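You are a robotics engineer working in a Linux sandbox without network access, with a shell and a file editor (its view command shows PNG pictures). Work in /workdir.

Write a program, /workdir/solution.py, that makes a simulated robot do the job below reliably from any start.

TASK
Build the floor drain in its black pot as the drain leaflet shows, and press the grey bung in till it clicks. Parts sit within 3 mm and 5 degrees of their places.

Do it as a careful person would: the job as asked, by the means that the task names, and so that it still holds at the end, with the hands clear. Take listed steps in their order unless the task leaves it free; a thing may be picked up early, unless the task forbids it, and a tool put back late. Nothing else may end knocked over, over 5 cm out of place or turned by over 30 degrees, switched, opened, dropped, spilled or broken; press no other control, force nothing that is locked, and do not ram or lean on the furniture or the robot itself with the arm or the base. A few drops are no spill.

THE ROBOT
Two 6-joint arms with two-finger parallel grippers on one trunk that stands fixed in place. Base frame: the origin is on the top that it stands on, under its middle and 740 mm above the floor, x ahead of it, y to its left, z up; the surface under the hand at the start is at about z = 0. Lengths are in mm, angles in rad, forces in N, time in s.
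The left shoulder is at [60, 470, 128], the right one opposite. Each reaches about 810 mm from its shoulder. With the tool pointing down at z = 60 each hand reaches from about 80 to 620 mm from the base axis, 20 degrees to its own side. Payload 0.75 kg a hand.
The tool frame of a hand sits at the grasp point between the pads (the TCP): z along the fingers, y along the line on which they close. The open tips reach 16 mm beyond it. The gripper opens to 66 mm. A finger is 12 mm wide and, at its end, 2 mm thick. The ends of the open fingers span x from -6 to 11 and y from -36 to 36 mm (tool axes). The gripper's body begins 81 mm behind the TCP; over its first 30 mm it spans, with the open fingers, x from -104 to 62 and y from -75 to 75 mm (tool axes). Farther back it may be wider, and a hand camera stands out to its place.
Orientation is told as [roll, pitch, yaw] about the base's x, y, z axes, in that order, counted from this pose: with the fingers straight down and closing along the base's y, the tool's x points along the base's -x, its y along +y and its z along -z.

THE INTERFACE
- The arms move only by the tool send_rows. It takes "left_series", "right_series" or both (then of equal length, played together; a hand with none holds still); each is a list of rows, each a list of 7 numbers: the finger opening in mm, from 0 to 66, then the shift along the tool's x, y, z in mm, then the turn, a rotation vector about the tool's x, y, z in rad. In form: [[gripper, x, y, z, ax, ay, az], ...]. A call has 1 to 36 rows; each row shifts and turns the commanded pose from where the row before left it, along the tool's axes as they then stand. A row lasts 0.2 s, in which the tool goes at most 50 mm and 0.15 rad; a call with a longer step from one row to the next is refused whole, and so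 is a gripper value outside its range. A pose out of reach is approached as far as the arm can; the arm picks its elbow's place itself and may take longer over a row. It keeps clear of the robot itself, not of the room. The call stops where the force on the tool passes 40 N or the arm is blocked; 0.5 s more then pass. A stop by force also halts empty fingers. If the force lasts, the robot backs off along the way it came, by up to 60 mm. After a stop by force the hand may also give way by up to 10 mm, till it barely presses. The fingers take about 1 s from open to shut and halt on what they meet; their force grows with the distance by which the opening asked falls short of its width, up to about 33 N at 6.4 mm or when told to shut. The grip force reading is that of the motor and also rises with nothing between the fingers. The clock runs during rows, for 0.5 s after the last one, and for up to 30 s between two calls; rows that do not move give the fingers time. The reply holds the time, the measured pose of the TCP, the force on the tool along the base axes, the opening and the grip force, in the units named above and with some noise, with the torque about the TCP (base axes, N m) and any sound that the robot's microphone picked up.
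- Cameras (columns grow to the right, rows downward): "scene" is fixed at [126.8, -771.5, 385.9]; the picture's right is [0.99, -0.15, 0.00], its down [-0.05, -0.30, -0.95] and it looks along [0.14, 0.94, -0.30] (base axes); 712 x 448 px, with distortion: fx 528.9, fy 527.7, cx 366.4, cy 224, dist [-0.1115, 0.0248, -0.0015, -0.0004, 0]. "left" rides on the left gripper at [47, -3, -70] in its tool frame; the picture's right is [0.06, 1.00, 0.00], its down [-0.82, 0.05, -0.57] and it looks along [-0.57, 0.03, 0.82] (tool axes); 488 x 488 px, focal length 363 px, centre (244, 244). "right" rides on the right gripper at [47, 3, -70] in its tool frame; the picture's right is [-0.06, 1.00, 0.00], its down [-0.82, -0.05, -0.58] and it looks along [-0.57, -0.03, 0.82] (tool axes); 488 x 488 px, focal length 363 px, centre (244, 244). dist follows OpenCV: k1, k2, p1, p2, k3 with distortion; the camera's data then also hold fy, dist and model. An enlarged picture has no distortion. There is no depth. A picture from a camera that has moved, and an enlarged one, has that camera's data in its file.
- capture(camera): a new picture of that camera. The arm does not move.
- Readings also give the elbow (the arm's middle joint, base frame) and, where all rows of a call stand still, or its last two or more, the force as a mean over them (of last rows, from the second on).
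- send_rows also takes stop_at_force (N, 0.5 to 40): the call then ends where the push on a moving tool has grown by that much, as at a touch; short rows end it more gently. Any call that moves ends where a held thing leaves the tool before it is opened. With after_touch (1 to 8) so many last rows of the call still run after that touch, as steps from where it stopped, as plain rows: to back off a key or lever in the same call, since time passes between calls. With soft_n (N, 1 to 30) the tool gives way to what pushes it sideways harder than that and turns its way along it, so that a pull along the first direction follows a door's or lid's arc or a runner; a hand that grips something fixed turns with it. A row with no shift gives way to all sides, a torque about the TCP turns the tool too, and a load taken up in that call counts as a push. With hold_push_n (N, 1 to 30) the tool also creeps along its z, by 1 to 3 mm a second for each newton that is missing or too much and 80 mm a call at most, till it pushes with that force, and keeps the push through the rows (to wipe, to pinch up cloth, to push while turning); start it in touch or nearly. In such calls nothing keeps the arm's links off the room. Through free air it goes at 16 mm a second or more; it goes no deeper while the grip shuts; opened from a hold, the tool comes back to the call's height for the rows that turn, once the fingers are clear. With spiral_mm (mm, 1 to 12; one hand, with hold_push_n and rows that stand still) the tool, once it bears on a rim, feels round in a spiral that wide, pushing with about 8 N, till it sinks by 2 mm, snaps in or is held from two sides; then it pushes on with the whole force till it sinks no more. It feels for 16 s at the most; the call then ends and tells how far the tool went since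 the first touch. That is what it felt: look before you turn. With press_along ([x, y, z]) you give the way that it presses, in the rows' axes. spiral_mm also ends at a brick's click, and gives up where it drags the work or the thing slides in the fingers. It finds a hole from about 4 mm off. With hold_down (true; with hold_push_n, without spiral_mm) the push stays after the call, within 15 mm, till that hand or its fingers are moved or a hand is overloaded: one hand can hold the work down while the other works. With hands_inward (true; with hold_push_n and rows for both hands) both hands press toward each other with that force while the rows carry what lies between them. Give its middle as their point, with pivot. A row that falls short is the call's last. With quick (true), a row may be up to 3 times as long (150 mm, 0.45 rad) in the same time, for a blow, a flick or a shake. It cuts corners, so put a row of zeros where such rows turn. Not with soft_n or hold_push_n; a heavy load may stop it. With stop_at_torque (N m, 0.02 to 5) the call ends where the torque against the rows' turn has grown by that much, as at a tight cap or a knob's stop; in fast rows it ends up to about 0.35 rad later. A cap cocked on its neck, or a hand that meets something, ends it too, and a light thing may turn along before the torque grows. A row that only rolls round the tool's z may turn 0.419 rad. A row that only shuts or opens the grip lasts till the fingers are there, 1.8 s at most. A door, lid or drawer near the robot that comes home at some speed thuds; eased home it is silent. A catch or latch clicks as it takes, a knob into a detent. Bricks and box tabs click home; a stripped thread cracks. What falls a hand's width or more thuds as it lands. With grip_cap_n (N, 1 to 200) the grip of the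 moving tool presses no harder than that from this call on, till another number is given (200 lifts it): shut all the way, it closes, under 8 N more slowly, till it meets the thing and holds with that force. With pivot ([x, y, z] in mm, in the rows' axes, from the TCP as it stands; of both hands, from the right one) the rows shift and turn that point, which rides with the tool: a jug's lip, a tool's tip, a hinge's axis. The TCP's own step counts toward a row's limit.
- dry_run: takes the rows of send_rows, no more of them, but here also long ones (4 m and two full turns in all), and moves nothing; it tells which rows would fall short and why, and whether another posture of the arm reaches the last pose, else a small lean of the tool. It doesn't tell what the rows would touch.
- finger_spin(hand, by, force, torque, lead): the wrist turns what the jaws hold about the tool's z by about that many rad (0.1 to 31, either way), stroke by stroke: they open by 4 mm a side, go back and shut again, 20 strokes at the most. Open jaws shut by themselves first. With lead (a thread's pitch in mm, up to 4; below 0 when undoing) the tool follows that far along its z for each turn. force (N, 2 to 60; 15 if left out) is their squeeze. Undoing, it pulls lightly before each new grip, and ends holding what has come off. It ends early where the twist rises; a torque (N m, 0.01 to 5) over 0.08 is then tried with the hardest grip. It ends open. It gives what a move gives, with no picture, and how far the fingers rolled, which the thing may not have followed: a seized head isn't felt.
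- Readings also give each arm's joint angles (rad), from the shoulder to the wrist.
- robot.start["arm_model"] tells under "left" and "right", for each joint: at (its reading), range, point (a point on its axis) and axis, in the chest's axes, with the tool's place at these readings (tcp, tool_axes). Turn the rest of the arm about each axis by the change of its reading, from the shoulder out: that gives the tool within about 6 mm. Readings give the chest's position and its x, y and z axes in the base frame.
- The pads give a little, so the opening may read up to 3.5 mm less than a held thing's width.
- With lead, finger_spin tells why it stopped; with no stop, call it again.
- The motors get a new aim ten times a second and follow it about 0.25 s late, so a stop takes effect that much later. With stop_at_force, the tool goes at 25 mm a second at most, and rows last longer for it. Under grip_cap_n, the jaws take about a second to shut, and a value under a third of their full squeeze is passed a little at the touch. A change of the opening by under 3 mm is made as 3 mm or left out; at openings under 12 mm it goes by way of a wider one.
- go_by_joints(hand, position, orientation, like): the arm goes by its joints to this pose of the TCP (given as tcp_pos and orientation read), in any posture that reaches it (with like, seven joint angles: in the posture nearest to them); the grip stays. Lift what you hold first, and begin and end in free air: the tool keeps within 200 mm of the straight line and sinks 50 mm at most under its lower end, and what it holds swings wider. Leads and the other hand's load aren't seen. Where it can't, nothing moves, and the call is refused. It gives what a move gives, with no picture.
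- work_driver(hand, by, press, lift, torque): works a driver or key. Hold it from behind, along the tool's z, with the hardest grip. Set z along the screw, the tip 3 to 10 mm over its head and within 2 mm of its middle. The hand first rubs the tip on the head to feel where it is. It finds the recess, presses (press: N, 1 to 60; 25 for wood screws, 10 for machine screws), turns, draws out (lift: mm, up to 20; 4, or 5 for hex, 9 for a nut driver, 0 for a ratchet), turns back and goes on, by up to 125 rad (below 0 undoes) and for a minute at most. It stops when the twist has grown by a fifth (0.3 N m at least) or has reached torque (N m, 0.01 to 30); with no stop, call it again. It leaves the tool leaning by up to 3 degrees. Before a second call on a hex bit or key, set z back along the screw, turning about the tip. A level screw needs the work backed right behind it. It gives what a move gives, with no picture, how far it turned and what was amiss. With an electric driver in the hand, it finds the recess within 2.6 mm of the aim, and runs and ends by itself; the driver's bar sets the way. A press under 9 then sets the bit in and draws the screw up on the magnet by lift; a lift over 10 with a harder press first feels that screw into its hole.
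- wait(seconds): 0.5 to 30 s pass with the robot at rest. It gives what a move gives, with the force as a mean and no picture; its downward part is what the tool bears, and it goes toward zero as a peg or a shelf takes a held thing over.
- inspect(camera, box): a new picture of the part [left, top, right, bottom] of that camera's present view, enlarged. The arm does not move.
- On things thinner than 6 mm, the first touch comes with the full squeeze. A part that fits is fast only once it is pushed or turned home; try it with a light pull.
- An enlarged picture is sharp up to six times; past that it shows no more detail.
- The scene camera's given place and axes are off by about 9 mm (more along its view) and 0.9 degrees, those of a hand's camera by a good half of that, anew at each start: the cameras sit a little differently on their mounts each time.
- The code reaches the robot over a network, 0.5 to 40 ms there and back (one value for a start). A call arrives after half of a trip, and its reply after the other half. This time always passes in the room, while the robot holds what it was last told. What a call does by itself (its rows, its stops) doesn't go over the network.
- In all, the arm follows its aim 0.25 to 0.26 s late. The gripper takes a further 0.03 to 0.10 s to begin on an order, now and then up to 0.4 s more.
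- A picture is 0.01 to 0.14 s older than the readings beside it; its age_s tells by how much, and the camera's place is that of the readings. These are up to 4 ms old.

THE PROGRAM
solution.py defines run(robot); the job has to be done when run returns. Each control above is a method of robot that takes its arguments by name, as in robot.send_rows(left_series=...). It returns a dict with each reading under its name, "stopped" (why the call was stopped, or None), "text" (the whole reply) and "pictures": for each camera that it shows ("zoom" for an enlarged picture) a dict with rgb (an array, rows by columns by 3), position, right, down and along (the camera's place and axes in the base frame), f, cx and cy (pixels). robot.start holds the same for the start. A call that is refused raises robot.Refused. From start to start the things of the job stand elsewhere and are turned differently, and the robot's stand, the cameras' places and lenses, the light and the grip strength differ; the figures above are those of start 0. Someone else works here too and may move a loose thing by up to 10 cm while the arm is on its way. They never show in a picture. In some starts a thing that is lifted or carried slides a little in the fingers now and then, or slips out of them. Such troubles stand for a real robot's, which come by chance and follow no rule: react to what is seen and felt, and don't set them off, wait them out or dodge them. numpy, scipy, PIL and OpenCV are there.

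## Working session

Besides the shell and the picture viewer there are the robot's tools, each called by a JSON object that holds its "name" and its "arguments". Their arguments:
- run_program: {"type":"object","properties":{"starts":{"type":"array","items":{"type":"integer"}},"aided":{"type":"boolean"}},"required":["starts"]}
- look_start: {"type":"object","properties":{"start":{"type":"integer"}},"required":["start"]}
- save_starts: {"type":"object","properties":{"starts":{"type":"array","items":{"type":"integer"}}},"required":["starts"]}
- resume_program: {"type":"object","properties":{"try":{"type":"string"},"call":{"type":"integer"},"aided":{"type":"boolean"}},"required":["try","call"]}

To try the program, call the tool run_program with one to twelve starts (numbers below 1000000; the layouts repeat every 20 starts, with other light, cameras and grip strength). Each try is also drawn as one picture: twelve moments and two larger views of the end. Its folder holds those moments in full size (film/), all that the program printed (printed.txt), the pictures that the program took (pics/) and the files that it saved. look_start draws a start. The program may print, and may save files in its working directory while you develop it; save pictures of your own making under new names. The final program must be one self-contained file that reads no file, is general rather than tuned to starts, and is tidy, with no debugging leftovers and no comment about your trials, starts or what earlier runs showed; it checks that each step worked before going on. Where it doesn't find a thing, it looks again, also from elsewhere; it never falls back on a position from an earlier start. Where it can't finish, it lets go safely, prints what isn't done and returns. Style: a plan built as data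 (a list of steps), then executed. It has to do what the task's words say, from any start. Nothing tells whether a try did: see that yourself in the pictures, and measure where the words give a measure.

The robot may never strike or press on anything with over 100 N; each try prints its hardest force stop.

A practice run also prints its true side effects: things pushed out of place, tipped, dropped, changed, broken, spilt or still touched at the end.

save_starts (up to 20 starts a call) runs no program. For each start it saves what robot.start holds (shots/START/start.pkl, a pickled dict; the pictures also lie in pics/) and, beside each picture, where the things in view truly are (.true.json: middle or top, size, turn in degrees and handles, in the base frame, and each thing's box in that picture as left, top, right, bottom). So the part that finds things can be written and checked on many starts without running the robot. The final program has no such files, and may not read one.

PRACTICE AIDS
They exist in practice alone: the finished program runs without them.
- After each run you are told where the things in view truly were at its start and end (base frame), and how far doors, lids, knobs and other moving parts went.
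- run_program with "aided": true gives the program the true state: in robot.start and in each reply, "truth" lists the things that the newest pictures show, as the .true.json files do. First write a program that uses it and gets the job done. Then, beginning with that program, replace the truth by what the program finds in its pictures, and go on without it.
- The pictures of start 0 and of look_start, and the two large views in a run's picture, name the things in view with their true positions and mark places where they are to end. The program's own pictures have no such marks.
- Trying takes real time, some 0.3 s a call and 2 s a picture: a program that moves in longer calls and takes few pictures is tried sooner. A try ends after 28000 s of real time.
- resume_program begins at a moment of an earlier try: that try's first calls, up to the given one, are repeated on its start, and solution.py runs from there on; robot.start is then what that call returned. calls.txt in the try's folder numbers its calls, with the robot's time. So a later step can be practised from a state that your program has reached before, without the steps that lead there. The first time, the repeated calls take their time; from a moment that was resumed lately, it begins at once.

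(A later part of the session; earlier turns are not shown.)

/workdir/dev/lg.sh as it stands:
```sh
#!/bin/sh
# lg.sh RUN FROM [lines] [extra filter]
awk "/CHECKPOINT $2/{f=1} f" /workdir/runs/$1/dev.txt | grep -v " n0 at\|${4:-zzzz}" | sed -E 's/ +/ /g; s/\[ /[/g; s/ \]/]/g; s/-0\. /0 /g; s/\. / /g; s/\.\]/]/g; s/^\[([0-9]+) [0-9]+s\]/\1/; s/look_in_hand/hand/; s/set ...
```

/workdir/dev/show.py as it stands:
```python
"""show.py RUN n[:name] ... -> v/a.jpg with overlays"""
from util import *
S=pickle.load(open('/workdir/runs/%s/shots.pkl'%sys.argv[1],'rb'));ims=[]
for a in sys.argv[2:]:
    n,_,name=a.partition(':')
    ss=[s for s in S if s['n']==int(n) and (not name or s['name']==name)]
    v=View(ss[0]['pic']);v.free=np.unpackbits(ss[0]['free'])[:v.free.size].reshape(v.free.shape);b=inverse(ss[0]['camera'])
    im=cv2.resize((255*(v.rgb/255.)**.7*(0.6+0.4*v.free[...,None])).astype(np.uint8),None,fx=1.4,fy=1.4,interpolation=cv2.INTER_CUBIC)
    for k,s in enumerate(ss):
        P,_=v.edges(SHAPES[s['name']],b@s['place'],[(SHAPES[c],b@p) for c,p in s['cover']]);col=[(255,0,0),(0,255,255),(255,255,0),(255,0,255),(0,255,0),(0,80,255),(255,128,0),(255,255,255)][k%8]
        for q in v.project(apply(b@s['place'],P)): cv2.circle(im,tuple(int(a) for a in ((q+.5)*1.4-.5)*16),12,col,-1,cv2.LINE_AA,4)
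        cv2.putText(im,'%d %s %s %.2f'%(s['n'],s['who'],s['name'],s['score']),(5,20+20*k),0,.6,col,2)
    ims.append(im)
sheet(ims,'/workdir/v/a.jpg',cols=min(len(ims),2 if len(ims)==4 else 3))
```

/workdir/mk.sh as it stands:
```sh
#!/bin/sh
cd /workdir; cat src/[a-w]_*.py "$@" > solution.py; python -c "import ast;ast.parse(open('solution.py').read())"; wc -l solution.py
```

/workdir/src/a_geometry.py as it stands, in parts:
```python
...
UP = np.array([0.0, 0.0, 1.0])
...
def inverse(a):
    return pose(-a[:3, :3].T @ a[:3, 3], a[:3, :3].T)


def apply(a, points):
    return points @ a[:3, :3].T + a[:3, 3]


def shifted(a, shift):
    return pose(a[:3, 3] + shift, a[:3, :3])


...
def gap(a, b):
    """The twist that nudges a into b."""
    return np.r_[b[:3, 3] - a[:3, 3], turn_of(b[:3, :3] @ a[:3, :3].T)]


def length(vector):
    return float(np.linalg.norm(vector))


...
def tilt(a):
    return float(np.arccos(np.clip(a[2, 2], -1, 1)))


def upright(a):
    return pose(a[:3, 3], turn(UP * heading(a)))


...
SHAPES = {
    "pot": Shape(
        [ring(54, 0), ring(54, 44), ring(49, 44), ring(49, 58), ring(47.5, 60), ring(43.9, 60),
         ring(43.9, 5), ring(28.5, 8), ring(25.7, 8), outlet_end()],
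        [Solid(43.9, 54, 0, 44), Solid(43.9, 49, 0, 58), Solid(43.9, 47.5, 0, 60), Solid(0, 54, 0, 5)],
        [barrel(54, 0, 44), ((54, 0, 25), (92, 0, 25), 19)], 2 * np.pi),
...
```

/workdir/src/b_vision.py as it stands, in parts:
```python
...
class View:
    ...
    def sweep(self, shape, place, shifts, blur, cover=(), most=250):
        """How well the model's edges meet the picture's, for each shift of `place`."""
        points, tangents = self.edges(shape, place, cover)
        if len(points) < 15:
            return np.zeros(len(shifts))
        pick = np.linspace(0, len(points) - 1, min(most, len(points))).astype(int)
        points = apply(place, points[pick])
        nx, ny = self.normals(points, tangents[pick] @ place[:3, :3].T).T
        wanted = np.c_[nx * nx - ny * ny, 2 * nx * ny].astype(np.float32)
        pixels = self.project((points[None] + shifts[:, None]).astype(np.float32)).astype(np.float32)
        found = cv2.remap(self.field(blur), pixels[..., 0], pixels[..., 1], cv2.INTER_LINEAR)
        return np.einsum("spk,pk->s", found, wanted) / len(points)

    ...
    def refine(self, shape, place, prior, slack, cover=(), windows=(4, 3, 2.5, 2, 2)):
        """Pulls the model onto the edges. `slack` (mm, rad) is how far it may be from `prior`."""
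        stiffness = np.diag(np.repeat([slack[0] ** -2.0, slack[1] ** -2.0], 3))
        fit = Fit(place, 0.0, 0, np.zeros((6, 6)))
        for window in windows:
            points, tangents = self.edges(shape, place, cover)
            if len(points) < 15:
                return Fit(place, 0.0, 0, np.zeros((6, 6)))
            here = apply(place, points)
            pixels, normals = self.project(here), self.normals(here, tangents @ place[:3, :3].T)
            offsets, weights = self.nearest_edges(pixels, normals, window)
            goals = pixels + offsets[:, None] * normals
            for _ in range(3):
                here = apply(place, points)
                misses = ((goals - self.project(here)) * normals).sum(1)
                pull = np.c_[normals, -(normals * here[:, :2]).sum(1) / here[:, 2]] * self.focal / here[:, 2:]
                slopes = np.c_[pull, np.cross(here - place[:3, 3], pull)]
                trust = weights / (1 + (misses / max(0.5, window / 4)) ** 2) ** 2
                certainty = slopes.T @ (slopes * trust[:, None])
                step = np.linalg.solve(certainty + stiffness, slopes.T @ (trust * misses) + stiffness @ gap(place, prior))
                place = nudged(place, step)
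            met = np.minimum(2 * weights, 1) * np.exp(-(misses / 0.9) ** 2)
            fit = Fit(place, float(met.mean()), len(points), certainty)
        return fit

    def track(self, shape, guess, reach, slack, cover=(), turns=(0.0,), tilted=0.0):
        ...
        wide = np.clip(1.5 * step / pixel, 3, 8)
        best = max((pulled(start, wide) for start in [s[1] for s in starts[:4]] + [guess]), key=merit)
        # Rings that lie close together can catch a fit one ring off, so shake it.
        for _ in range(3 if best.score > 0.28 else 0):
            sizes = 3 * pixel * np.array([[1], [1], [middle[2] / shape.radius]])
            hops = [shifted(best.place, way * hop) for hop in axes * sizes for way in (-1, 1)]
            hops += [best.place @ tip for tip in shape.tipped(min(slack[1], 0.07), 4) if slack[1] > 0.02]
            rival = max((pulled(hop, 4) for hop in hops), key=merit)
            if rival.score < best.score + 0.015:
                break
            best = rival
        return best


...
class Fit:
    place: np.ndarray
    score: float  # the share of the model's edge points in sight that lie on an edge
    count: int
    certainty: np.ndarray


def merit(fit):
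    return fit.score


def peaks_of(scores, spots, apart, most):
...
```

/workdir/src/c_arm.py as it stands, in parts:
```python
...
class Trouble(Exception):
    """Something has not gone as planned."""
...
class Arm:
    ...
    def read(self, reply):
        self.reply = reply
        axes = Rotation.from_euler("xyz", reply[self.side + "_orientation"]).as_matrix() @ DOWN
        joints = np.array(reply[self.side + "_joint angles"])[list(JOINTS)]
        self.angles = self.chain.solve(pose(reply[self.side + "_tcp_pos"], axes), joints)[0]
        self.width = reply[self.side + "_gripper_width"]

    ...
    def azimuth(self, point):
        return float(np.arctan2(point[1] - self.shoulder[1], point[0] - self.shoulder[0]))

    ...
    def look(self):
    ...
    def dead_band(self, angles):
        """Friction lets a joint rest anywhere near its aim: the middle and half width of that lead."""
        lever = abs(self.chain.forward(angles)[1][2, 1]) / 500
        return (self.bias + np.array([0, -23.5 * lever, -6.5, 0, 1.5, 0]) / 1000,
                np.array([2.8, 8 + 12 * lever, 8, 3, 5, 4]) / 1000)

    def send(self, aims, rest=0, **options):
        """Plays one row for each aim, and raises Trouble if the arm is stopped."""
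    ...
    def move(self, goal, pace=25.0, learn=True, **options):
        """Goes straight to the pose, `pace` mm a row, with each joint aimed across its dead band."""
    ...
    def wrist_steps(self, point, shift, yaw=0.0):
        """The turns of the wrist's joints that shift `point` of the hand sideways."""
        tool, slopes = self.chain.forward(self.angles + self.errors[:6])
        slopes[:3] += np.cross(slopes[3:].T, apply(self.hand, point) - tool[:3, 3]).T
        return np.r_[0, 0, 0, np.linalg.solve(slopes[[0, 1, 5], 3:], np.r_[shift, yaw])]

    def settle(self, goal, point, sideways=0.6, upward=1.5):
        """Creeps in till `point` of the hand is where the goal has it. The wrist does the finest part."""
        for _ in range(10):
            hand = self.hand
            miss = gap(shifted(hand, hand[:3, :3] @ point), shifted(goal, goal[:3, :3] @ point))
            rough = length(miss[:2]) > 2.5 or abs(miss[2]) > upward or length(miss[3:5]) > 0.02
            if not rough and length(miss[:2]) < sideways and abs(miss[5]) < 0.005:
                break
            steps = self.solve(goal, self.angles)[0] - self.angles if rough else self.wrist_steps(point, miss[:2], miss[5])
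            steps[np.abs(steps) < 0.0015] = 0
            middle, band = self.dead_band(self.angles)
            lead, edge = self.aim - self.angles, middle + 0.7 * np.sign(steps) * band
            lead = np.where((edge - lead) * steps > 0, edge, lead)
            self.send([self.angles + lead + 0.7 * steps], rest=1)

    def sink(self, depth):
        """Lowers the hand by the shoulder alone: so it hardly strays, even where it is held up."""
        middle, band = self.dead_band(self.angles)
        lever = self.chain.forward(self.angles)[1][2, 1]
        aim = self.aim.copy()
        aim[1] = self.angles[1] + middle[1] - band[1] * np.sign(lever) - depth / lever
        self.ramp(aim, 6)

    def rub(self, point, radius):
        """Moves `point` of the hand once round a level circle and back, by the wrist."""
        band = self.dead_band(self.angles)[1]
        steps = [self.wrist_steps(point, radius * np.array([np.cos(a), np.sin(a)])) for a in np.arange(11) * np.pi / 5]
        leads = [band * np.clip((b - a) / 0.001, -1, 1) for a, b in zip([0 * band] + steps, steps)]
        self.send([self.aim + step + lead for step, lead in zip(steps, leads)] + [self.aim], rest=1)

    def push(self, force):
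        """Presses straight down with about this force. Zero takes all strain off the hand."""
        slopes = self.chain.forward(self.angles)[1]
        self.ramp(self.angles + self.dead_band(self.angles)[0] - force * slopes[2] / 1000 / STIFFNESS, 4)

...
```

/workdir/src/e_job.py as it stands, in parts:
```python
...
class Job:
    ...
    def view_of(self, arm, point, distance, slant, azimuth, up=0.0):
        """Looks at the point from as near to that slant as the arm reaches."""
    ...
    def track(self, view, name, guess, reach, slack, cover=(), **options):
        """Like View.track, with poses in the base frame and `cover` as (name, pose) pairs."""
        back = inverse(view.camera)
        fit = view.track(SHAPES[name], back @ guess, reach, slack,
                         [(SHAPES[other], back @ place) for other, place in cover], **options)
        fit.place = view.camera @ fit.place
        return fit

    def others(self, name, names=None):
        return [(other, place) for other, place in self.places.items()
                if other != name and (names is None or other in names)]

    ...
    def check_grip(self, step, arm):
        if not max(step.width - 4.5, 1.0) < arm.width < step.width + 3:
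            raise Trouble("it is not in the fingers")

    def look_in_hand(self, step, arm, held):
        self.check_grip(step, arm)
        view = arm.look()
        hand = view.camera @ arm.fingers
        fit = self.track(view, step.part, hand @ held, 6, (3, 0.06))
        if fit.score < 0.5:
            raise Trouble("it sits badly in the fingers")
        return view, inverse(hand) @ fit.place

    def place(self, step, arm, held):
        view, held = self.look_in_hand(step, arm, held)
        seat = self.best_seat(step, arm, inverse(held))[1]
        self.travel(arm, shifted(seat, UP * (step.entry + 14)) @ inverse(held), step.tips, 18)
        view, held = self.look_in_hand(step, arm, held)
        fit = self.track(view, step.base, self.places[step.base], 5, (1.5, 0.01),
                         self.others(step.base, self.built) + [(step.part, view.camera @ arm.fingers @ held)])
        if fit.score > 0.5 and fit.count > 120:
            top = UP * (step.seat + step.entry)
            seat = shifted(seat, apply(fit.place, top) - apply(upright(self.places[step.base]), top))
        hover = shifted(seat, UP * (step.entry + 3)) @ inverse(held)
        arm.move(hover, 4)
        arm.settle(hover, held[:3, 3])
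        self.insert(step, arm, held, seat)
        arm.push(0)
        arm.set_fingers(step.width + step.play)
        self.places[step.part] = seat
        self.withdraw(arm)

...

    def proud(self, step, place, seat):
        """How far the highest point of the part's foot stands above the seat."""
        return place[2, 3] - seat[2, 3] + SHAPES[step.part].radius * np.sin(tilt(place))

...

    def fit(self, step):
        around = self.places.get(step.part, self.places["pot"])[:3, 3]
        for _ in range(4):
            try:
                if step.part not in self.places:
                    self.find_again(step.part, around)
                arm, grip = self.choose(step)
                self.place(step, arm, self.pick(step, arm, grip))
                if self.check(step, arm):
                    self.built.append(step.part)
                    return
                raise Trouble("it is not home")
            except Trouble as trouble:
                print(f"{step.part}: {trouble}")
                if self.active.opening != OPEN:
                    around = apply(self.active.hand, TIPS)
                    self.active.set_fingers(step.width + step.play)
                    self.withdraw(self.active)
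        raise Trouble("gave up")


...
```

```bash
cd /workdir && python - <<'E'
s=open('src/b_vision.py').read()
s=s.replace('''def merit(fit):
    return fit.score
''','''def merit(fit):
    """Points on an edge count for a fit and the others against it, so hiding the model doesn't pay."""
    return (fit.score - 0.4) * fit.count if fit.count else -np.inf
''')
s=s.replace("if rival.score < best.score + 0.015:","if merit(rival) < merit(best) + 0.015 * best.count:")
s=s.replace("    certainty: np.ndarray\n","").replace(", np.zeros((6, 6)))",")").replace("len(points), certainty)","len(points))")
open('src/b_vision.py','w').write(s)

s=open('src/c_arm.py').read()
a=s.index("    def rub(self");b=s.index("    def push(self")
s=s[:a]+'''    def rub(self, point, shift, radius):
        """Shifts `point` of the hand sideways and takes it once round a level circle, by the wrist."""
        band, middle = self.dead_band(self.angles)[1], self.aim + self.wrist_steps(point, shift)
        steps = [self.wrist_steps(point, radius * np.array([np.cos(a), np.sin(a)])) for a in np.arange(12) * np.pi / 5]
        leads = [band * np.clip((b - a) / 0.001, -1, 1) for a, b in zip([0 * band] + steps, steps)]
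        self.send([middle + step + lead for step, lead in zip(steps, leads)] + [middle], rest=1)

'''+s[b:]
s=s.replace("sideways=0.6, upward=1.5","sideways=0.7, upward=1.8").replace('''The wrist does the finest part."""
        for _ in range(10):''','''The wrist does the finest part."""
        for _ in range(7):''')
open('src/c_arm.py','w').write(s)

s=open('src/e_job.py').read()
a=s.index("    def look_in_hand(self");b=s.index("    def place(self")
s=s[:a]+'''    def look_in_hand(self, step, arm, held):
        self.check_grip(step, arm)
        view = arm.look()
        hand = view.camera @ arm.fingers
        fit = self.track(view, step.part, hand @ held, 6, (3, 0.06))
        if fit.score < 0.5:
            fit = max(fit, self.track(view, step.part, hand @ held, 12, (6, 0.15), tilted=0.25), key=merit)
        if fit.score < 0.42:
            raise Trouble("it sits badly in the fingers")
        return view, inverse(hand) @ fit.place

'''+s[b:]
a=s.index("        fit = self.track(view, step.base, self.places[step.base], 5");b=s.index("        hover = shifted")
s=s[:a]+'''        before = self.seat(step)
        self.look_again(view, step.base, [(step.part, view.camera @ arm.fingers @ held)])
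        seat = self.seat(step) @ inverse(before) @ seat
'''+s[b:]
a=s.index("    def proud(self");b=s.index("    def fit(self")
s=s[:a]+'''    def look_again(self, view, name, cover=()):
        """Follows the small shifts of a part that has been fitted, if enough of it is in sight."""
        old, top = self.places[name], UP * SHAPES[name].height
        fit = self.track(view, name, old, 4, (1.5, 0.01), self.others(name, self.built) + list(cover))
        shift = apply(fit.place, top) - apply(old, top)
        if fit.score > 0.5 and fit.count > 150 and abs(shift[2]) < 2:
            self.places[name] = shifted(upright(fit.place if name == "frame" else old), 0)
            self.places[name][:3, 3] = old[:3, 3] + shift

    def proud(self, step, place, seat):
        """How far the highest point of the part's foot stands above the seat."""
        return place[2, 3] - seat[2, 3] + SHAPES[step.part].radius * np.sin(tilt(place))

    def insert(self, step, arm, held, seat):
        arm.sink((arm.hand @ held)[2, 3] - seat[2, 3] - step.entry + 5)
        for radius in (1.5, 2.0, 2.5, 3.0, 4.0, None):
            held = self.look_in_hand(step, arm, held)[1]
            place = arm.hand @ held
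            if self.proud(step, place, seat) < max(step.entry - 1.5, 2.2) or radius is None:
                break
            arm.rub(held[:3, 3], 0.7 * (seat - place)[:2, 3], radius)
        rest = place[2, 3] - seat[2, 3] - step.release
        if rest > 2 and radius and not step.snaps:
            arm.move(shifted(upright(place), -UP * (rest + 1)) @ inverse(held), 3, learn=False)
        if step.snaps:
            for force in (14, 20, 26, 31, 35):
                arm.push(force)
                if "click" in arm.reply["text"]:
                    break

    def check(self, step, arm):
        seat, shape = self.places[step.part], SHAPES[step.part]
        middle = apply(seat, UP * shape.height / 2)
        view = self.view_of(arm, middle, 180, 0.45, arm.azimuth(middle), 0.15)
        fit = self.track(view, step.part, seat, 8, (6, 0.06), self.others(step.part, self.built))
        self.places[step.part] = fit.place
        if step.part in ("tube", "basket"):
            self.look_again(view, "frame", [(step.part, fit.place)])
        miss = gap(self.seat(step), fit.place)
        level = 2 * shape.radius * np.sin(tilt(fit.place)) < np.clip(0.55 * step.entry, 1.8, 3)
        return fit.score > 0.5 and level and abs(miss[2]) < 2.6 and length(miss[:2]) < 3.5

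'''+s[b:]
s=s.replace("shifted(upright(fit.place if name == \"frame\" else old), 0)","upright(fit.place if name == \"frame\" else old)")
open('src/e_job.py','w').write(s)
E
./mk.sh dev/x_dev.py
```

```text
1198 solution.py
```

{"name": "run_program", "arguments": {"starts": [0,1,2,3,5,7,8,10], "aided": true}}

```text
start 0: the program ran to its end; ended at 563 s after 310 calls; force stops 0; side effects: none; picture: runs/015_start0/film.png
truly, at the start (base frame, mm): trap cup middle [303.0, 187.0, 33.0], turned -16.0 degrees; rubber collar middle [194.0, 256.0, 18.0], turned 12.0 degrees; square frame middle [420.0, 200.0, 28.0], turned -90.0 degrees; dip tube middle [255.0, -135.0, 40.0], turned -90.0 degrees; hair basket middle [245.0, -260.0, 19.0], turned -90.0 degrees; steel grate middle [415.0, -145.0, 26.0], turned -90.0 degrees; hose bung middle [317.0, -263.0, 25.0], turned 27.0 degrees; drain pot middle [329.0, 0.0, 40.0], turned -90.0 degrees; drain board middle [340.0, 0.0, 13.0], turned -90.0 degrees; drain leaflet middle [610.0, 0.0, 133.0], turned -90.0 degrees; microfibre cloth middle [409.0, -483.0, 20.0], its own corners [[382.0, -383.0, 3.0], [389.0, -523.0, 2.0], [377.0, -576.0, 27.0], [500.0, -371.0, 2.0]], 31% lying open
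truly, at the end (base frame, mm): trap cup middle [309.0, 0.0, 38.0], turned -16.0 degrees; square frame middle [308.0, 0.0, 74.0], turned -90.0 degrees; dip tube middle [308.0, -1.0, 57.0], turned -76.0 degrees; steel grate middle [308.0, -1.0, 96.0], turned 0.0 degrees; hose bung middle [308.0, -1.0, 109.0], turned 57.0 degrees; microfibre cloth middle [409.0, -483.0, 20.0], its own corners [[382.0, -383.0, 3.0], [389.0, -523.0, 2.0], [377.0, -576.0, 27.0], [500.0, -371.0, 2.0]], 31% lying open; drain pot middle [329.0, 0.0, 40.0], turned -90.0 degrees
tube: stopped in row 10 (right hand): the held thing left the tool; the commanded pose is now the measured one
grate: stopped in row 8 (right hand): the held thing left the tool; the commanded pose is now the measured one

start 1: the program ran to its end; ended at 521 s after 297 calls; force stops 0; side effects: none; picture: runs/015_start1/film.png
truly, at the start (base frame, mm): trap cup middle [203.0, 155.0, 33.0], turned 146.0 degrees; rubber collar middle [212.0, 272.0, 18.0], turned -100.0 degrees; square frame middle [420.0, 200.0, 28.0], turned -90.0 degrees; dip tube middle [255.0, -135.0, 40.0], turned -90.0 degrees; hair basket middle [245.0, -260.0, 19.0], turned -90.0 degrees; steel grate middle [388.0, -159.0, 26.0], turned -99.0 degrees; hose bung middle [197.0, 11.0, 25.0], turned -61.0 degrees; drain pot middle [329.0, 0.0, 40.0], turned -90.0 degrees; drain board middle [340.0, 0.0, 13.0], turned -90.0 degrees; drain leaflet middle [617.0, -3.0, 133.0], turned -90.0 degrees
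truly, at the end (base frame, mm): trap cup middle [311.0, 1.0, 38.0], turned 144.0 degrees; square frame middle [311.0, 1.0, 74.0], turned -179.0 degrees; dip tube middle [311.0, 0.0, 57.0], turned -80.0 degrees; steel grate middle [311.0, 1.0, 96.0], turned -89.0 degrees; hose bung middle [312.0, 1.0, 109.0], turned 10.0 degrees; microfibre cloth middle [409.0, -483.0, 20.0], its own corners [[382.0, -383.0, 3.0], [389.0, -523.0, 2.0], [377.0, -576.0, 27.0], [500.0, -371.0, 2.0]], 31% lying open; drain pot middle [330.0, 0.0, 40.0], turned -92.0 degrees

start 2: the program ran to its end; ended at 532 s after 293 calls; force stops 0; side effects: none; picture: runs/015_start2/film.png
truly, at the start (base frame, mm): trap cup middle [203.0, 30.0, 33.0], turned 120.0 degrees; rubber collar middle [198.0, 167.0, 18.0], turned -34.0 degrees; square frame middle [384.0, 140.0, 28.0], turned -61.0 degrees; dip tube middle [255.0, -185.0, 40.0], turned -90.0 degrees; hair basket middle [245.0, -310.0, 19.0], turned -90.0 degrees; steel grate middle [415.0, -195.0, 26.0], turned -90.0 degrees; hose bung middle [483.0, -327.0, 25.0], turned -145.0 degrees; drain pot middle [329.0, -50.0, 40.0], turned -90.0 degrees; drain board middle [340.0, -50.0, 13.0], turned -90.0 degrees; drain leaflet middle [619.0, 18.0, 133.0], turned -90.0 degrees; microfibre cloth middle [409.0, -533.0, 20.0], its own corners [[382.0, -433.0, 3.0], [389.0, -573.0, 2.0], [377.0, -626.0, 27.0], [500.0, -421.0, 2.0]], 31% lying open
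truly, at the end (base frame, mm): trap cup middle [310.0, -50.0, 38.0], turned 93.0 degrees; square frame middle [310.0, -50.0, 74.0], turned 0.0 degrees; dip tube middle [309.0, -50.0, 57.0], turned -90.0 degrees; hair basket middle [310.0, -49.0, 76.0], turned -69.0 degrees; steel grate middle [309.0, -50.0, 96.0], turned 0.0 degrees; hose bung middle [309.0, -50.0, 109.0], turned -95.0 degrees; microfibre cloth middle [409.0, -533.0, 20.0], its own corners [[382.0, -433.0, 3.0], [389.0, -573.0, 2.0], [377.0, -626.0, 27.0], [500.0, -421.0, 2.0]], 31% lying open; drain pot middle [329.0, -50.0, 40.0], turned -90.0 degrees; drain board middle [340.0, -50.0, 13.0], turned -90.0 degrees
frame: it is no longer where it was seen
frame: it is no longer where it was seen

start 3: the program ran to its end; ended at 571 s after 238 calls; force stops 0; side effects: none; picture: runs/015_start3/film.png
truly, at the start (base frame, mm): trap cup middle [99.0, 118.0, 33.0], turned 16.0 degrees; rubber collar middle [90.0, 258.0, 18.0], turned -70.0 degrees; square frame middle [320.0, 200.0, 28.0], turned -90.0 degrees; dip tube middle [155.0, -135.0, 40.0], turned -90.0 degrees; hair basket middle [145.0, -260.0, 19.0], turned -90.0 degrees; steel grate middle [280.0, -161.0, 26.0], turned -3.0 degrees; hose bung middle [304.0, -280.0, 25.0], turned 104.0 degrees; drain leaflet middle [510.0, 0.0, 133.0], turned -90.0 degrees; drain pot middle [229.0, 0.0, 40.0], turned -90.0 degrees; drain board middle [240.0, 0.0, 13.0], turned -90.0 degrees; microfibre cloth middle [309.0, -483.0, 20.0], its own corners [[282.0, -383.0, 3.0], [289.0, -523.0, 2.0], [277.0, -576.0, 27.0], [400.0, -371.0, 2.0]], 31% lying open
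truly, at the end (base frame, mm): trap cup middle [210.0, 1.0, 38.0], turned 36.0 degrees; rubber collar middle [209.0, 0.0, 62.0], turned -50.0 degrees; square frame middle [320.0, 200.0, 28.0], turned -90.0 degrees; dip tube middle [155.0, -135.0, 40.0], turned -90.0 degrees; hair basket middle [145.0, -260.0, 19.0], turned -90.0 degrees; steel grate middle [280.0, -161.0, 26.0], turned -3.0 degrees; hose bung middle [304.0, -280.0, 25.0], turned 104.0 degrees; microfibre cloth middle [309.0, -483.0, 20.0], its own corners [[282.0, -383.0, 3.0], [289.0, -523.0, 2.0], [277.0, -576.0, 27.0], [400.0, -371.0, 2.0]], 31% lying open; drain pot middle [229.0, 0.0, 40.0], turned -90.0 degrees
collar: it sits badly in the fingers
collar: it is nowhere to be seen
collar: it is nowhere to be seen
collar: it is nowhere to be seen
y: _run(robot)
         ~~~~^^^^^^^
  File "solution.py", line 1110, in run
    job.fit(step)
    ~~~~~~~^^^^^^
  File "solution.py", line 1172, in fit_
    try: _fit(self,step)
         ~~~~^^^^^^^^^^^
  File "solution.py", line 1103, in fit
    raise Trouble("gave up")
<run_path>.Trouble: gave up

start 5: the program ran to its end; ended at 492 s after 252 calls; force stops 0; side effects: none; picture: runs/015_start5/film.png
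truly, at the start (base frame, mm): trap cup middle [137.0, 118.0, 33.0], turned -177.0 degrees; rubber collar middle [159.0, 257.0, 18.0], turned -158.0 degrees; square frame middle [370.0, 250.0, 28.0], turned -90.0 degrees; dip tube middle [205.0, -85.0, 40.0], turned -90.0 degrees; hair basket middle [195.0, -210.0, 19.0], turned -90.0 degrees; steel grate middle [365.0, -95.0, 26.0], turned -90.0 degrees; hose bung middle [368.0, -227.0, 25.0], turned 46.0 degrees; drain pot middle [279.0, 50.0, 40.0], turned -90.0 degrees; drain board middle [290.0, 50.0, 13.0], turned -90.0 degrees; drain leaflet middle [565.0, 44.0, 133.0], turned -89.0 degrees; microfibre cloth middle [359.0, -433.0, 20.0], its own corners [[332.0, -333.0, 3.0], [339.0, -473.0, 2.0], [327.0, -526.0, 27.0], [450.0, -321.0, 2.0]], 31% lying open
truly, at the end (base frame, mm): trap cup middle [260.0, 51.0, 38.0], turned -158.0 degrees; square frame middle [259.0, 51.0, 74.0], turned 179.0 degrees; dip tube middle [259.0, 50.0, 57.0], turned -101.0 degrees; hair basket middle [259.0, 51.0, 76.0], turned -81.0 degrees; steel grate middle [365.0, -95.0, 26.0], turned -90.0 degrees; hose bung middle [368.0, -227.0, 25.0], turned 46.0 degrees; drain pot middle [279.0, 50.0, 40.0], turned -90.0 degrees; drain board middle [290.0, 50.0, 13.0], turned -90.0 degrees; drain leaflet middle [565.0, 44.0, 133.0], turned -89.0 degrees; microfibre cloth middle [359.0, -433.0, 20.0], its own corners [[332.0, -333.0, 3.0], [339.0, -473.0, 2.0], [327.0, -526.0, 27.0], [450.0, -321.0, 2.0]], 31% lying open
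grate: it is no longer where it was seen
grate: it is no longer where it was seen
grate: it is no longer where it was seen
grate: it is no longer where it was seen
y: _run(robot)
         ~~~~^^^^^^^
  File "solution.py", line 1110, in run
    job.fit(step)
    ~~~~~~~^^^^^^
  File "solution.py", line 1172, in fit_
    try: _fit(self,step)
         ~~~~^^^^^^^^^^^
  File "solution.py", line 1103, in fit
    raise Trouble("gave up")
<run_path>.Trouble: gave up

start 7: the program ran to its end; ended at 500 s after 284 calls; force stops 0; side effects: none; picture: runs/015_start7/film.png
truly, at the start (base frame, mm): trap cup middle [155.0, 116.0, 33.0], turned -46.0 degrees; rubber collar middle [108.0, 286.0, 15.0], turned -95.0 degrees; square frame middle [321.0, 212.0, 28.0], turned 88.0 degrees; dip tube middle [205.0, -85.0, 40.0], turned -90.0 degrees; hair basket middle [195.0, -210.0, 19.0], turned -90.0 degrees; steel grate middle [365.0, -95.0, 26.0], turned -90.0 degrees; hose bung middle [367.0, -231.0, 25.0], turned 77.0 degrees; drain pot middle [279.0, 50.0, 40.0], turned -90.0 degrees; drain board middle [290.0, 50.0, 13.0], turned -90.0 degrees; drain leaflet middle [560.0, 50.0, 133.0], turned -90.0 degrees; microfibre cloth middle [359.0, -433.0, 20.0], its own corners [[332.0, -333.0, 3.0], [339.0, -473.0, 2.0], [327.0, -526.0, 27.0], [450.0, -321.0, 2.0]], 31% lying open
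truly, at the end (base frame, mm): trap cup middle [260.0, 50.0, 38.0], turned -27.0 degrees; square frame middle [259.0, 50.0, 74.0], turned 90.0 degrees; dip tube middle [259.0, 50.0, 57.0], turned -78.0 degrees; hair basket middle [259.0, 49.0, 76.0], turned -79.0 degrees; steel grate middle [260.0, 50.0, 96.0], turned -90.0 degrees; hose bung middle [260.0, 50.0, 109.0], turned 104.0 degrees; microfibre cloth middle [359.0, -433.0, 20.0], its own corners [[332.0, -333.0, 3.0], [339.0, -473.0, 2.0], [327.0, -526.0, 27.0], [450.0, -321.0, 2.0]], 31% lying open; drain pot middle [279.0, 50.0, 40.0], turned -90.0 degrees; drain board middle [290.0, 50.0, 13.0], turned -90.0 degrees

start 8: the program ran to its end; ended at 543 s after 316 calls; force stops 0; side effects: none; picture: runs/015_start8/film.png
truly, at the start (base frame, mm): trap cup middle [84.0, 138.0, 33.0], turned 13.0 degrees; rubber collar middle [78.0, 266.0, 17.0], turned -17.0 degrees; square frame middle [258.0, 143.0, 28.0], turned -6.0 degrees; dip tube middle [155.0, -135.0, 40.0], turned -90.0 degrees; hair basket middle [145.0, -260.0, 19.0], turned -90.0 degrees; steel grate middle [315.0, -145.0, 26.0], turned -90.0 degrees; hose bung middle [288.0, -254.0, 25.0], turned -84.0 degrees; drain pot middle [229.0, 0.0, 40.0], turned -90.0 degrees; drain board middle [240.0, 0.0, 13.0], turned -90.0 degrees; drain leaflet middle [510.0, 0.0, 133.0], turned -90.0 degrees; microfibre cloth middle [309.0, -483.0, 20.0], its own corners [[282.0, -383.0, 3.0], [289.0, -523.0, 2.0], [277.0, -576.0, 27.0], [400.0, -371.0, 2.0]], 31% lying open
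truly, at the end (base frame, mm): trap cup middle [210.0, 0.0, 38.0], turned 15.0 degrees; square frame middle [210.0, 1.0, 74.0], turned 0.0 degrees; dip tube middle [210.0, 1.0, 57.0], turned -77.0 degrees; hair basket middle [210.0, 2.0, 76.0], turned -79.0 degrees; steel grate middle [210.0, 1.0, 96.0], turned -90.0 degrees; hose bung middle [210.0, 1.0, 109.0], turned -54.0 degrees; microfibre cloth middle [309.0, -483.0, 20.0], its own corners [[282.0, -383.0, 3.0], [289.0, -523.0, 2.0], [277.0, -576.0, 27.0], [400.0, -371.0, 2.0]], 31% lying open; drain pot middle [229.0, 0.0, 40.0], turned -90.0 degrees
grate: stopped in row 9 (right hand): the held thing left the tool; the commanded pose is now the measured one

start 10: the program ran to its end; ended at 511 s after 277 calls; force stops 0; side effects: none; picture: runs/015_start10/film.png
truly, at the start (base frame, mm): trap cup middle [118.0, 78.0, 29.0], turned -32.0 degrees; rubber collar middle [227.0, 394.0, 16.0], turned -78.0 degrees; square frame middle [288.0, 215.0, 28.0], turned 116.0 degrees; dip tube middle [205.0, -85.0, 40.0], turned -90.0 degrees; hair basket middle [195.0, -210.0, 19.0], turned -90.0 degrees; steel grate middle [365.0, -95.0, 26.0], turned -90.0 degrees; hose bung middle [411.0, -224.0, 25.0], turned 25.0 degrees; drain pot middle [279.0, 50.0, 40.0], turned -90.0 degrees; drain board middle [290.0, 50.0, 13.0], turned -90.0 degrees; drain leaflet middle [566.0, 53.0, 133.0], turned -90.0 degrees; microfibre cloth middle [359.0, -433.0, 20.0], its own corners [[332.0, -333.0, 3.0], [339.0, -473.0, 2.0], [327.0, -526.0, 27.0], [450.0, -321.0, 2.0]], 31% lying open
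truly, at the end (base frame, mm): trap cup middle [260.0, 50.0, 38.0], turned 87.0 degrees; square frame middle [260.0, 49.0, 74.0], turned 88.0 degrees; dip tube middle [260.0, 49.0, 57.0], turned -82.0 degrees; hair basket middle [260.0, 48.0, 76.0], turned -42.0 degrees; steel grate middle [260.0, 49.0, 96.0], turned -92.0 degrees; hose bung middle [260.0, 49.0, 109.0], turned 116.0 degrees; microfibre cloth middle [359.0, -433.0, 20.0], its own corners [[332.0, -333.0, 3.0], [339.0, -473.0, 2.0], [327.0, -526.0, 27.0], [450.0, -321.0, 2.0]], 31% lying open; drain pot middle [279.0, 50.0, 40.0], turned -90.0 degrees; drain board middle [290.0, 50.0, 13.0], turned -90.0 degrees
```

```bash
cd /workdir && for s in 0 1 7; do echo "== $s"; dev/lg.sh 015_start$s bung 60 'see pick\|fing\|move ' | tail -n +5; done; grep -h 'push [1-9]\|text' runs/015_start{2,8,10}/dev.txt | sed -E 's/ +/ /g' | cut -c1-150
```

```text
== 0
288 see hand bung 0.65 n171 at [319.3 -265.4 56.1] tilt 0.3 yaw 40.0 moved [0.1 0.2 -0.6 -0.2 0.1 -0] T[316, -263, 70] f55.0 y27.0 t0
292 see hand bung 0.65 n172 at [315.8 -2.4 116.6] tilt 0.1 yaw -20.5 moved [0 0 0 -0.1 -0.1 0] T[308, 0, 131] f116.0 y57.0 t0
292 see look_again grate 0.82 n417 at [316.3 -2.5 87.6] tilt 0.1 yaw -0.6 moved [-0.1 0 0.1 -0.1 -0.2 -0.2] T[309, 0, 96] f88.0 y0.0 t0
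296 settle 3 [-0.1 -0.2 0.4 -0.1 -0.1 0.2]
297 sink 7.6 w 14.5 moved [0.3 0.1 -4.8 -0.4 0.1 -0.1] F [-1.8, -4.1, 2.9]
298 see hand bung 0.67 n172 at [316.2 -2.5 101.9] tilt 0.2 yaw -20.7 moved [0 0 0 0 -0.1 0] T[309, 0, 116] f101.0 y57.0 t0
298 proud 8.0 entry 10.0 [0.3 0.1 7.8 -0.3 0.2 -0.3]
299 push 14 w 14.5 moved [0 -0.5 -1.9 -0.1 0 -0] F [-2.0, -3.8, 3.6]
300 push 20 w 14.5 moved [-0.2 0.1 -0.8 0 0 -0] F [4.9, 9.0, 16.8]
301 push 26 w 14.5 moved [0 -0.1 -0.5 0 0 -0] F [2.2, 3.7, 17.9]
302 push 31 w 14.5 moved [0 -0.3 -2.4 -0.2 0.1 -0] F [0.7, 2.0, 17.2]
303 text heard: snap {'heard': 'snap'}
303 push 35 w 14.5 moved [0.2 0.3 -2.8 -0.2 0.1 -0] F [0.7, 2.1, 23.7]
304 push 0 w 14.5 moved [-0.6 -0.6 1.4 -0.1 0.2 0] F [-5.1, -8.6, -5.4]
309 see check bung 0.77 n287 at [315.1 -4.2 94.4] tilt 0.1 yaw -20.5 moved [-1.1 -1.8 0.7 0 0.1 -0] T[308, -1, 109] f94.0 y57.0 t0
310 real 888 s
== 1
272 see hand bung 0.70 n173 at [198.1 11.4 54.4] tilt 1.3 yaw 0.2 moved [0.7 0.1 0.7 -0.9 0.1 0] T[197, 10, 69] f53.0 y-60.0 t1
276 see hand bung 0.64 n173 at [311.9 0.5 115.4] tilt 0.3 yaw -19.8 moved [0 0 -0.1 -0.2 0.1 0] T[311, 0, 130] f114.0 y10.0 t0
276 see look_again grate 0.64 n384 at [311.5 0.7 88] tilt 0.5 yaw 0.5 moved [-0.1 0 0.2 0.2 0 0.1] T[311, 0, 96] f88.0 y-89.0 t0
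281 settle 4 [-0.1 -0.7 0.5 -0.6 0.1 0.1]
282 sink 7.5 w 14.6 moved [0 -0.4 -2.8 -0.5 0.3 0.3] F [-2.9, -4.5, 0.3]
283 see hand bung 0.65 n174 at [311.2 0.8 103.5] tilt 0.5 yaw -19.5 moved [-0.1 0 -0.1 0 0.1 0] T[310, 1, 117] f102.0 y10.0 t1
283 proud 9.9 entry 10.0 [-0.1 0.1 9.7 0.1 0.4 0.2]
284 rub 1.5 w 14.6 moved [0.8 0.7 -1.8 0.1 -0.2 -0] F [-0.7, -1.6, 3.0]
285 see hand bung 0.67 n174 at [312 1.7 101.7] tilt 0.3 yaw -19.5 moved [0 0 0 0 0 -0] T[311, 1, 116] f100.0 y10.0 t1
285 proud 8.0 entry 10.0 [0.8 0.8 7.9 0.1 0.2 0.1]
286 push 14 w 14.6 moved [0 -0.1 -0.5 0.1 0.2 0] F [1.8, 4.4, 10.1]
287 push 20 w 14.6 moved [0 -0.1 -1.7 0.2 0 -0.1] F [1.8, 4.4, 14.7]
288 push 26 w 14.6 moved [0.1 -0.4 -1 0.1 0.1 -0.1] F [-1.0, -3.4, 14.0]
289 text heard: snap {'heard': 'snap'}
289 push 31 w 14.6 moved [0 0 -3.2 0 0 -0] F [2.8, 6.3, 17.9]
290 push 35 w 14.6 moved [0 -0.2 -0.2 0.3 0 0] F [5.3, 9.7, 31.2]
291 push 0 w 14.6 moved [-0.3 -0.1 0.1 0 0.1 0.2] F [-1.7, -3.2, -3.2]
296 see check bung 0.68 n287 at [311.8 1 95.3] tilt 1.2 yaw -19.6 moved [0.3 0.4 1.3 1 0.7 0] T[312, 1, 109] f94.0 y10.0 t1
297 real 860 s
== 7
265 see hand bung 0.65 n176 at [367.9 -231.6 56.7] tilt 0.4 yaw 40.2 moved [0 0.1 -0.1 -0.1 0.5 0] T[367, -230, 71] f56.0 y77.0 t0
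269 see hand bung 0.58 n178 at [257.5 47.4 117.1] tilt 0.3 yaw -20.3 moved [0 0 -2.7 -0.2 0 0] T[258, 50, 131] f116.0 y104.0 t0
269 see look_again grate 0.61 n394 at [258.3 47.5 88.7] tilt 0.7 yaw 0.1 moved [-0.1 -0.2 0.5 0 0.1 0.2] T[258, 50, 96] f88.0 y-90.0 t0
270 settle 0 [0.1 0 0.3 0.4 -0.1 0.1]
271 sink 7.7 w 14.6 moved [-0.1 -0.1 -6.9 -0.1 0.1 0.2] F [-0.2, -0.1, 10.4]
272 see hand bung 0.55 n178 at [257.8 47.3 100.6] tilt 0.6 yaw -20.1 moved [0 -0.1 0.1 -0.1 -0.1 0] T[258, 50, 115] f100.0 y104.0 t0
272 proud 6.2 entry 10.0 [-0.2 -0.3 5.9 -0.6 0.1 0.1]
273 push 14 w 14.6 moved [-0.1 -0.1 -1.2 0.2 -0.2 0] F [4.2, 10.1, 16.1]
274 push 20 w 14.6 moved [-0.1 -0.1 -0.2 0.2 0 -0.1] F [1.9, 5.0, 16.7]
275 text heard: snap {'heard': 'snap'}
275 push 26 w 14.6 moved [0.1 0.3 -4.5 -0.1 0 0] F [4.0, 9.1, 21.6]
276 push 31 w 14.6 moved [0 -0.1 -0.3 0.3 -0.1 0] F [5.7, 10.7, 28.1]
277 push 35 w 15.0 moved [0.1 -0.6 -4.3 0 -0.1 -0.1] F [4.2, 13.5, 28.7]
278 push 0 w 14.7 moved [0 0.1 0.2 0.1 0 0] F [3.4, 9.1, 7.6]
283 see check bung 0.64 n288 at [259.4 47.4 94.6] tilt 0.2 yaw -20.2 moved [1 -0.1 -0.1 0.1 0.2 -0] T[260, 50, 109] f94.0 y104.0 t0
284 real 759 s
[282 512s] push 14 w 14.5 moved [ 0.1 0.1 -1.2 -0. 0. 0. ] F [2.7, 4.5, 7.4]
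[283 513s] push 20 w 14.5 moved [-0. -0.1 -1.4 -0. 0. 0. ] F [3.5, 6.1, 11.4]
[284 515s] push 26 w 14.5 moved [-0.2 0.1 -2.1 0.1 -0.1 -0. ] F [1.2, 3.1, 14.9]
[285 516s] text heard: snap {'heard': 'snap'}
[285 516s] push 31 w 14.5 moved [-0.1 -0.1 -3.1 -0.1 0.1 0.1] F [3.4, 6.1, 23.5]
[286 518s] push 35 w 14.5 moved [-0.1 -0.2 -1.4 0.1 -0.2 0.1] F [3.1, 8.2, 27.7]
[235 419s] text stopped in row 9 (right hand): the held thing left the tool; the commanded pose is now the measured one 
[305 524s] push 14 w 14.6 moved [-0.1 0.1 -1. -0.2 -0.1 -0. ] F [0.3, 2.5, 9.0]
[306 525s] push 20 w 14.6 moved [ 0.1 -0.3 -1.3 -0. 0. 0. ] F [2.4, 6.7, 15.5]
[307 527s] push 26 w 14.6 moved [-0. 0.1 -0.6 0. 0. 0. ] F [0.1, 2.8, 18.1]
[308 528s] push 31 w 14.6 moved [ 0.2 -0.1 -0.9 0. 0. -0.1] F [1.8, 4.4, 23.0]
[309 530s] text heard: snap {'heard': 'snap'}
[309 530s] push 35 w 14.6 moved [ 0.2 0.1 -3.4 -0.4 0.1 -0. ] F [1.7, 2.8, 23.2]
[266 484s] push 14 w 14.4 moved [ 0.1 0. -1.8 -0.1 0.1 0. ] F [-4.0, -6.7, 0.9]
[267 486s] push 20 w 14.4 moved [ 0. -0.3 -1.2 0. -0. -0.1] F [-4.0, -7.9, 6.9]
[268 488s] push 26 w 14.4 moved [ 0.3 0.1 -1.3 -0.1 -0. 0.1] F [-2.8, -3.4, 12.7]
[269 489s] text heard: snap {'heard': 'snap'}
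[269 489s] push 31 w 14.4 moved [-0.3 -0.1 -1.9 -0.1 -0.1 -0.1] F [-1.5, -2.0, 18.3]
[270 490s] push 35 w 14.4 moved [ 0.1 0. -0.1 -0. -0. 0. ] F [-0.1, 0.6, 27.2]
```

```bash
cd /workdir && grep -h -B4 -A6 'text stopped' runs/015_start{0,8}/dev.txt | sed -E 's/ +/ /g' | cut -c1-170; echo; dev/lg.sh 015_start3 collar 24; echo; dev/lg.sh 015_start5 grate 12; echo;  dev/lg.sh 015_start2 frame 14
```

```text
[157 308s] settle 2 [-0.3 -0.6 -1.7 -0.2 0.1 0. ]
[158 310s] move right [ 262.1 -133.4 77.4] [ 0.6 0.6 -0.4 0.1 -0.1 -0. ] F [0.1, 1.6, 2.7]
[158 310s] settle 0 [-0.6 -0.6 0.4 -0.1 0.1 0. ]
[159 311s] set_fingers (0, 200) w 53.5 moved [ 0. -0. -0.5 -0. -0. -0. ] F [-1.0, 2.0, 11.6]
[160 314s] text stopped in row 10 (right hand): the held thing left the tool; the commanded pose is now the measured one 
[160 314s] PRINT tube: stopped in row 10 (right hand): the held thing left the tool; the commanded pose is now the measured one
[161 316s] set_fingers (66,) w 65.9 moved [-0.1 0.1 -0. -0. -0. 0. ] F [0.4, -0.5, -0.2]
[162 318s] move right [ 262.7 -134. 131.3] [-0.5 -0.4 -2.6 -0.2 0.3 0.1] F [-0.5, -1.0, -3.6]
[163 319s] set_fingers (66.0,) w 65.9 moved [ 0.2 0.1 0.6 0.1 -0.1 -0. ] F [0.3, 0.3, -3.7]
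[168 326s] see confirm tube 0.79 n521 at [ 260.4 -137.1 10.4] tilt 0.2 yaw 0.0 moved [ 0.2 -0.5 0.3 -0. -0. 0. ] T[255, -135, 40] f10.0 y-86.0 t0
[168 326s] STEP tube right lean 0.00
--
[233 430s] settle 2 [ 0.4 -0.1 -2.5 -0.1 0.1 0.1]
[234 432s] move right [ 423.6 -149. 40.5] [-0.8 -0.3 -0.5 0. -0.1 -0.1] F [1.5, 1.7, 3.1]
[234 432s] settle 0 [ 0.7 0.3 0.5 -0. 0.1 0.1]
[235 434s] set_fingers (0, 200) w 47.6 moved [-0.5 -0.2 -1.2 0. 0.1 -0. ] F [1.8, 1.6, 9.1]
[236 436s] text stopped in row 8 (right hand): the held thing left the tool; the commanded pose is now the measured one 
[236 436s] PRINT grate: stopped in row 8 (right hand): the held thing left the tool; the commanded pose is now the measured one
[237 438s] set_fingers (60,) w 59.5 moved [-0. -0.1 -0. 0. -0. -0. ] F [-1.2, -0.5, 0.2]
[238 441s] move right [ 422.1 -150. 127.1] [ 0.2 0.2 -4.2 -0.4 0.5 0.3] F [-0.6, -1.1, -3.9]
[239 442s] set_fingers (66.0,) w 65.5 moved [ 0.3 0.4 1.7 0.1 -0.1 -0.3] F [1.8, 1.2, -1.7]
[244 451s] see confirm grate 0.75 n928 at [ 418. -151.4 17.6] tilt 0.2 yaw -1.0 moved [-0.1 0.1 -0.3 -0. -0.1 -0.1] T[413, -147, 26] f18.0 y-90.0 t0
[244 451s] STEP grate right lean 0.00
--
[229 409s] settle 2 [ 0.3 0.1 -0.9 0.1 0. 0.1]
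[230 412s] move right [ 312.9 -137.8 43. ] [-0.5 -0.6 -1.3 -0.2 -0.1 -0. ] F [0.6, 1.1, 2.5]
[233 414s] settle 3 [ 0.2 0.5 0.7 0.1 -0.2 0. ]
[234 416s] set_fingers (0, 200) w 47.7 moved [ 0.6 1.2 0.2 0.3 -0.3 0. ] F [1.0, 1.0, -0.1]
[235 419s] text stopped in row 9 (right hand): the held thing left the tool; the commanded pose is now the measured one 
[235 419s] PRINT grate: stopped in row 9 (right hand): the held thing left the tool; the commanded pose is now the measured one
[236 421s] set_fingers (60,) w 59.5 moved [ 0.2 0. 0.2 -0. -0.1 0.1] F [-1.3, -1.8, -0.2]
[237 423s] move right [ 312.9 -137.3 128. ] [-0.6 -0.8 -1.1 -0.2 0.1 -0.1] F [0.4, -1.3, -4.5]
[238 425s] set_fingers (66.0,) w 65.7 moved [ 0.3 0.8 2.4 0.4 -0.2 0. ] F [2.6, 3.6, 0.1]
[243 433s] see confirm grate 0.59 n927 at [ 311.8 -140.8 21. ] tilt 0.8 yaw 0.6 moved [ 0. -0. 0.6 -0.8 0. -0. ] T[315, -144, 26] f18.0 y-90.0 t0
[243 433s] STEP grate right lean 0.00

99 CHECKPOINT collar real 298
99 STEP collar left lean 0.00
101 see pick collar 0.67 n536 at [93.5 255.4 9.5] tilt 0.6 yaw -0.2 moved [-0.5 0.8 2.2 0.9 0.6 -0.1] T[90, 258, 18] f10.0 y-70.0 t0
104 see pick collar 0.69 n239 at [92.7 254.1 8.4] tilt 1.8 yaw -0.2 moved [-0.8 -1.2 -1.1 -1.1 1.6 -0] T[90, 258, 18] f10.0 y-70.0 t0
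105 fing (16.1,) w 16.5 moved [0.1 0.2 -0.8 0 0.1 0] F [-0.2, -0.3, 2.3]
108 settle 3 [-0.7 -0.3 -1.1 -0.1 -0.1 0.1]
109 move left [41.6 260.1 29.9] [1.2 0.3 0 0 -0.1 0.3] F [0.4, -0.3, 3.0]
109 settle 0 [-1.2 -0.3 0 0 0.1 -0.3]
110 fing (0, 200) w 3.3 moved [-0.4 0.4 -0.5 0.1 0.1 -0.2] F [0.6, -0.8, 3.0]
112 see hand collar 0.61 n75 at [93.6 255.4 55.9] tilt 1.1 yaw -10.6 moved [1 0.1 1.5 -0.9 -0.7 -0] T[90, 259, 64] f55.0 y-70.0 t1
116 see hand collar 0.39 n71 at [215.6 -2.2 83] tilt 1.3 yaw 10.0 moved [-0.3 0.5 0.7 0.3 1.2 0] T[210, 0, 91] f83.0 y-50.0 t1
116 see hand collar 0.40 n73 at [215.6 -2 83.1] tilt 1.3 yaw 10.0 moved [-0.2 0.7 0.9 1.1 0.7 0] T[210, 0, 91] f83.0 y-50.0 t1
116 PRINT collar: it sits badly in the fingers
117 fing (16.1,) w 16.2 moved [0.5 0 -1 -0.1 -0.3 0] F [2.7, -9.6, 0.7]
118 move left [166.4 -15.2 111.7] [-0.2 0.1 -0.9 0 0 -0.1] F [-0.3, 0.9, -3.8]
119 fing (66.0,) w 65.7 moved [0.3 -0.7 1.9 -0.2 0 -0.1] F [0.2, -1.7, -2.4]
158 PRINT collar: it is nowhere to be seen
198 PRINT collar: it is nowhere to be seen
238 PRINT collar: it is nowhere to be seen
238 Traceback (most recent call last):
 File "solution.py", line 1196, in run
 try: _run(robot)
 ~~~~^^^^^^^
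 File "solution.py", line 1110, in run

222 CHECKPOINT grate real 586
222 STEP grate right lean 0.00
224 see pick grate 0.45 n887 at [365.1 -95 19.5] tilt 1.2 yaw 0.4 moved [0.5 0.5 -0.8 1 -1.5 0.2] T[365, -95, 26] f18.0 y-90.0 t0
224 PRINT grate: it is no longer where it was seen
228 see confirm grate 0.50 n925 at [364.6 -95.8 20.5] tilt 1.0 yaw 0.1 moved [0.3 -0.7 0.4 -0.6 0.2 -0.1] T[365, -95, 26] f18.0 y-90.0 t0
228 STEP grate right lean 0.00
230 see pick grate 0.45 n885 at [365.1 -94.9 19.4] tilt 1.0 yaw 0.3 moved [0.5 1 -1 0.8 -1.5 0.3] T[365, -95, 26] f18.0 y-90.0 t0
230 PRINT grate: it is no longer where it was seen
234 see confirm grate 0.50 n925 at [364.6 -95.6 20.7] tilt 1.2 yaw 0.1 moved [0.3 -0.6 0.7 -0.6 0.4 -0.1] T[365, -95, 26] f18.0 y-90.0 t0
234 STEP grate right lean 0.00
236 see pick grate 0.45 n886 at [365.3 -94.9 19.6] tilt 1.3 yaw 0.3 moved [0.7 0.7 -1.1 0.9 -2 0.2] T[365, -95, 26] f18.0 y-90.0 t0
236 PRINT grate: it is no longer where it was seen

126 CHECKPOINT frame real 329
126 STEP frame left lean 0.00
128 see pick frame 0.79 n645 at [386.5 134.5 11.4] tilt 0.3 yaw 28.6 moved [0.3 0.4 0.5 0.1 0.1 0.2] T[384, 140, 28] f10.0 y-61.0 t0
131 see pick frame 0.13 n191 at [382.3 134.6 11.8] tilt 0.5 yaw 28.6 moved [-4.2 0.1 0.4 -0.1 -0.5 -0] T[330, 170, 28] f10.0 y-60.0 t0
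131 PRINT frame: it is no longer where it was seen
131 STEP frame left lean 0.00
134 see pick frame 0.16 n537 at [361.6 143.7 20.7] tilt 1.9 yaw 28.7 moved [-25 9.1 9.2 -1.4 1.6 0.1] T[330, 170, 28] f10.0 y-60.0 t0
134 PRINT frame: it is no longer where it was seen
138 see confirm frame 0.72 n651 at [333.1 164.7 10.1] tilt 0.7 yaw 28.5 moved [0.1 0 -0.8 -0.4 0.4 -0.3] T[330, 170, 28] f10.0 y-60.0 t0
138 STEP frame left lean 0.00
140 see pick frame 0.78 n645 at [333.3 165.2 11.4] tilt 0.3 yaw 28.8 moved [0.2 0.6 1.2 0.7 -0.2 0.3] T[330, 170, 28] f10.0 y-60.0 t0
143 see pick frame 0.83 n209 at [333.5 165 12.2] tilt 0.4 yaw 28.7 moved [0.2 -0.2 0.8 -0.2 0.2 -0.1] T[330, 170, 28] f10.0 y-60.0 t0
144 fing (14.9,) w 15.4 moved [-0.9 0.8 -2.1 0.1 0 -0] F [-0.6, 0.2, 1.6]
146 settle 2 [0.2 -0.5 -0.6 0.1 0.1 0]
```

```bash
cd /workdir/dev && python show.py 015_start5 224 228 && cp ../v/a.jpg ../v/b.jpg && python show.py 015_start3 104 116 && cd .. && python -c "
import cv2,numpy as np
cv2.imwrite('v/a.jpg',np.vstack([cv2.imread('v/b.jpg'),cv2.imread('v/a.jpg')]))"
```

```text
(no output)
```

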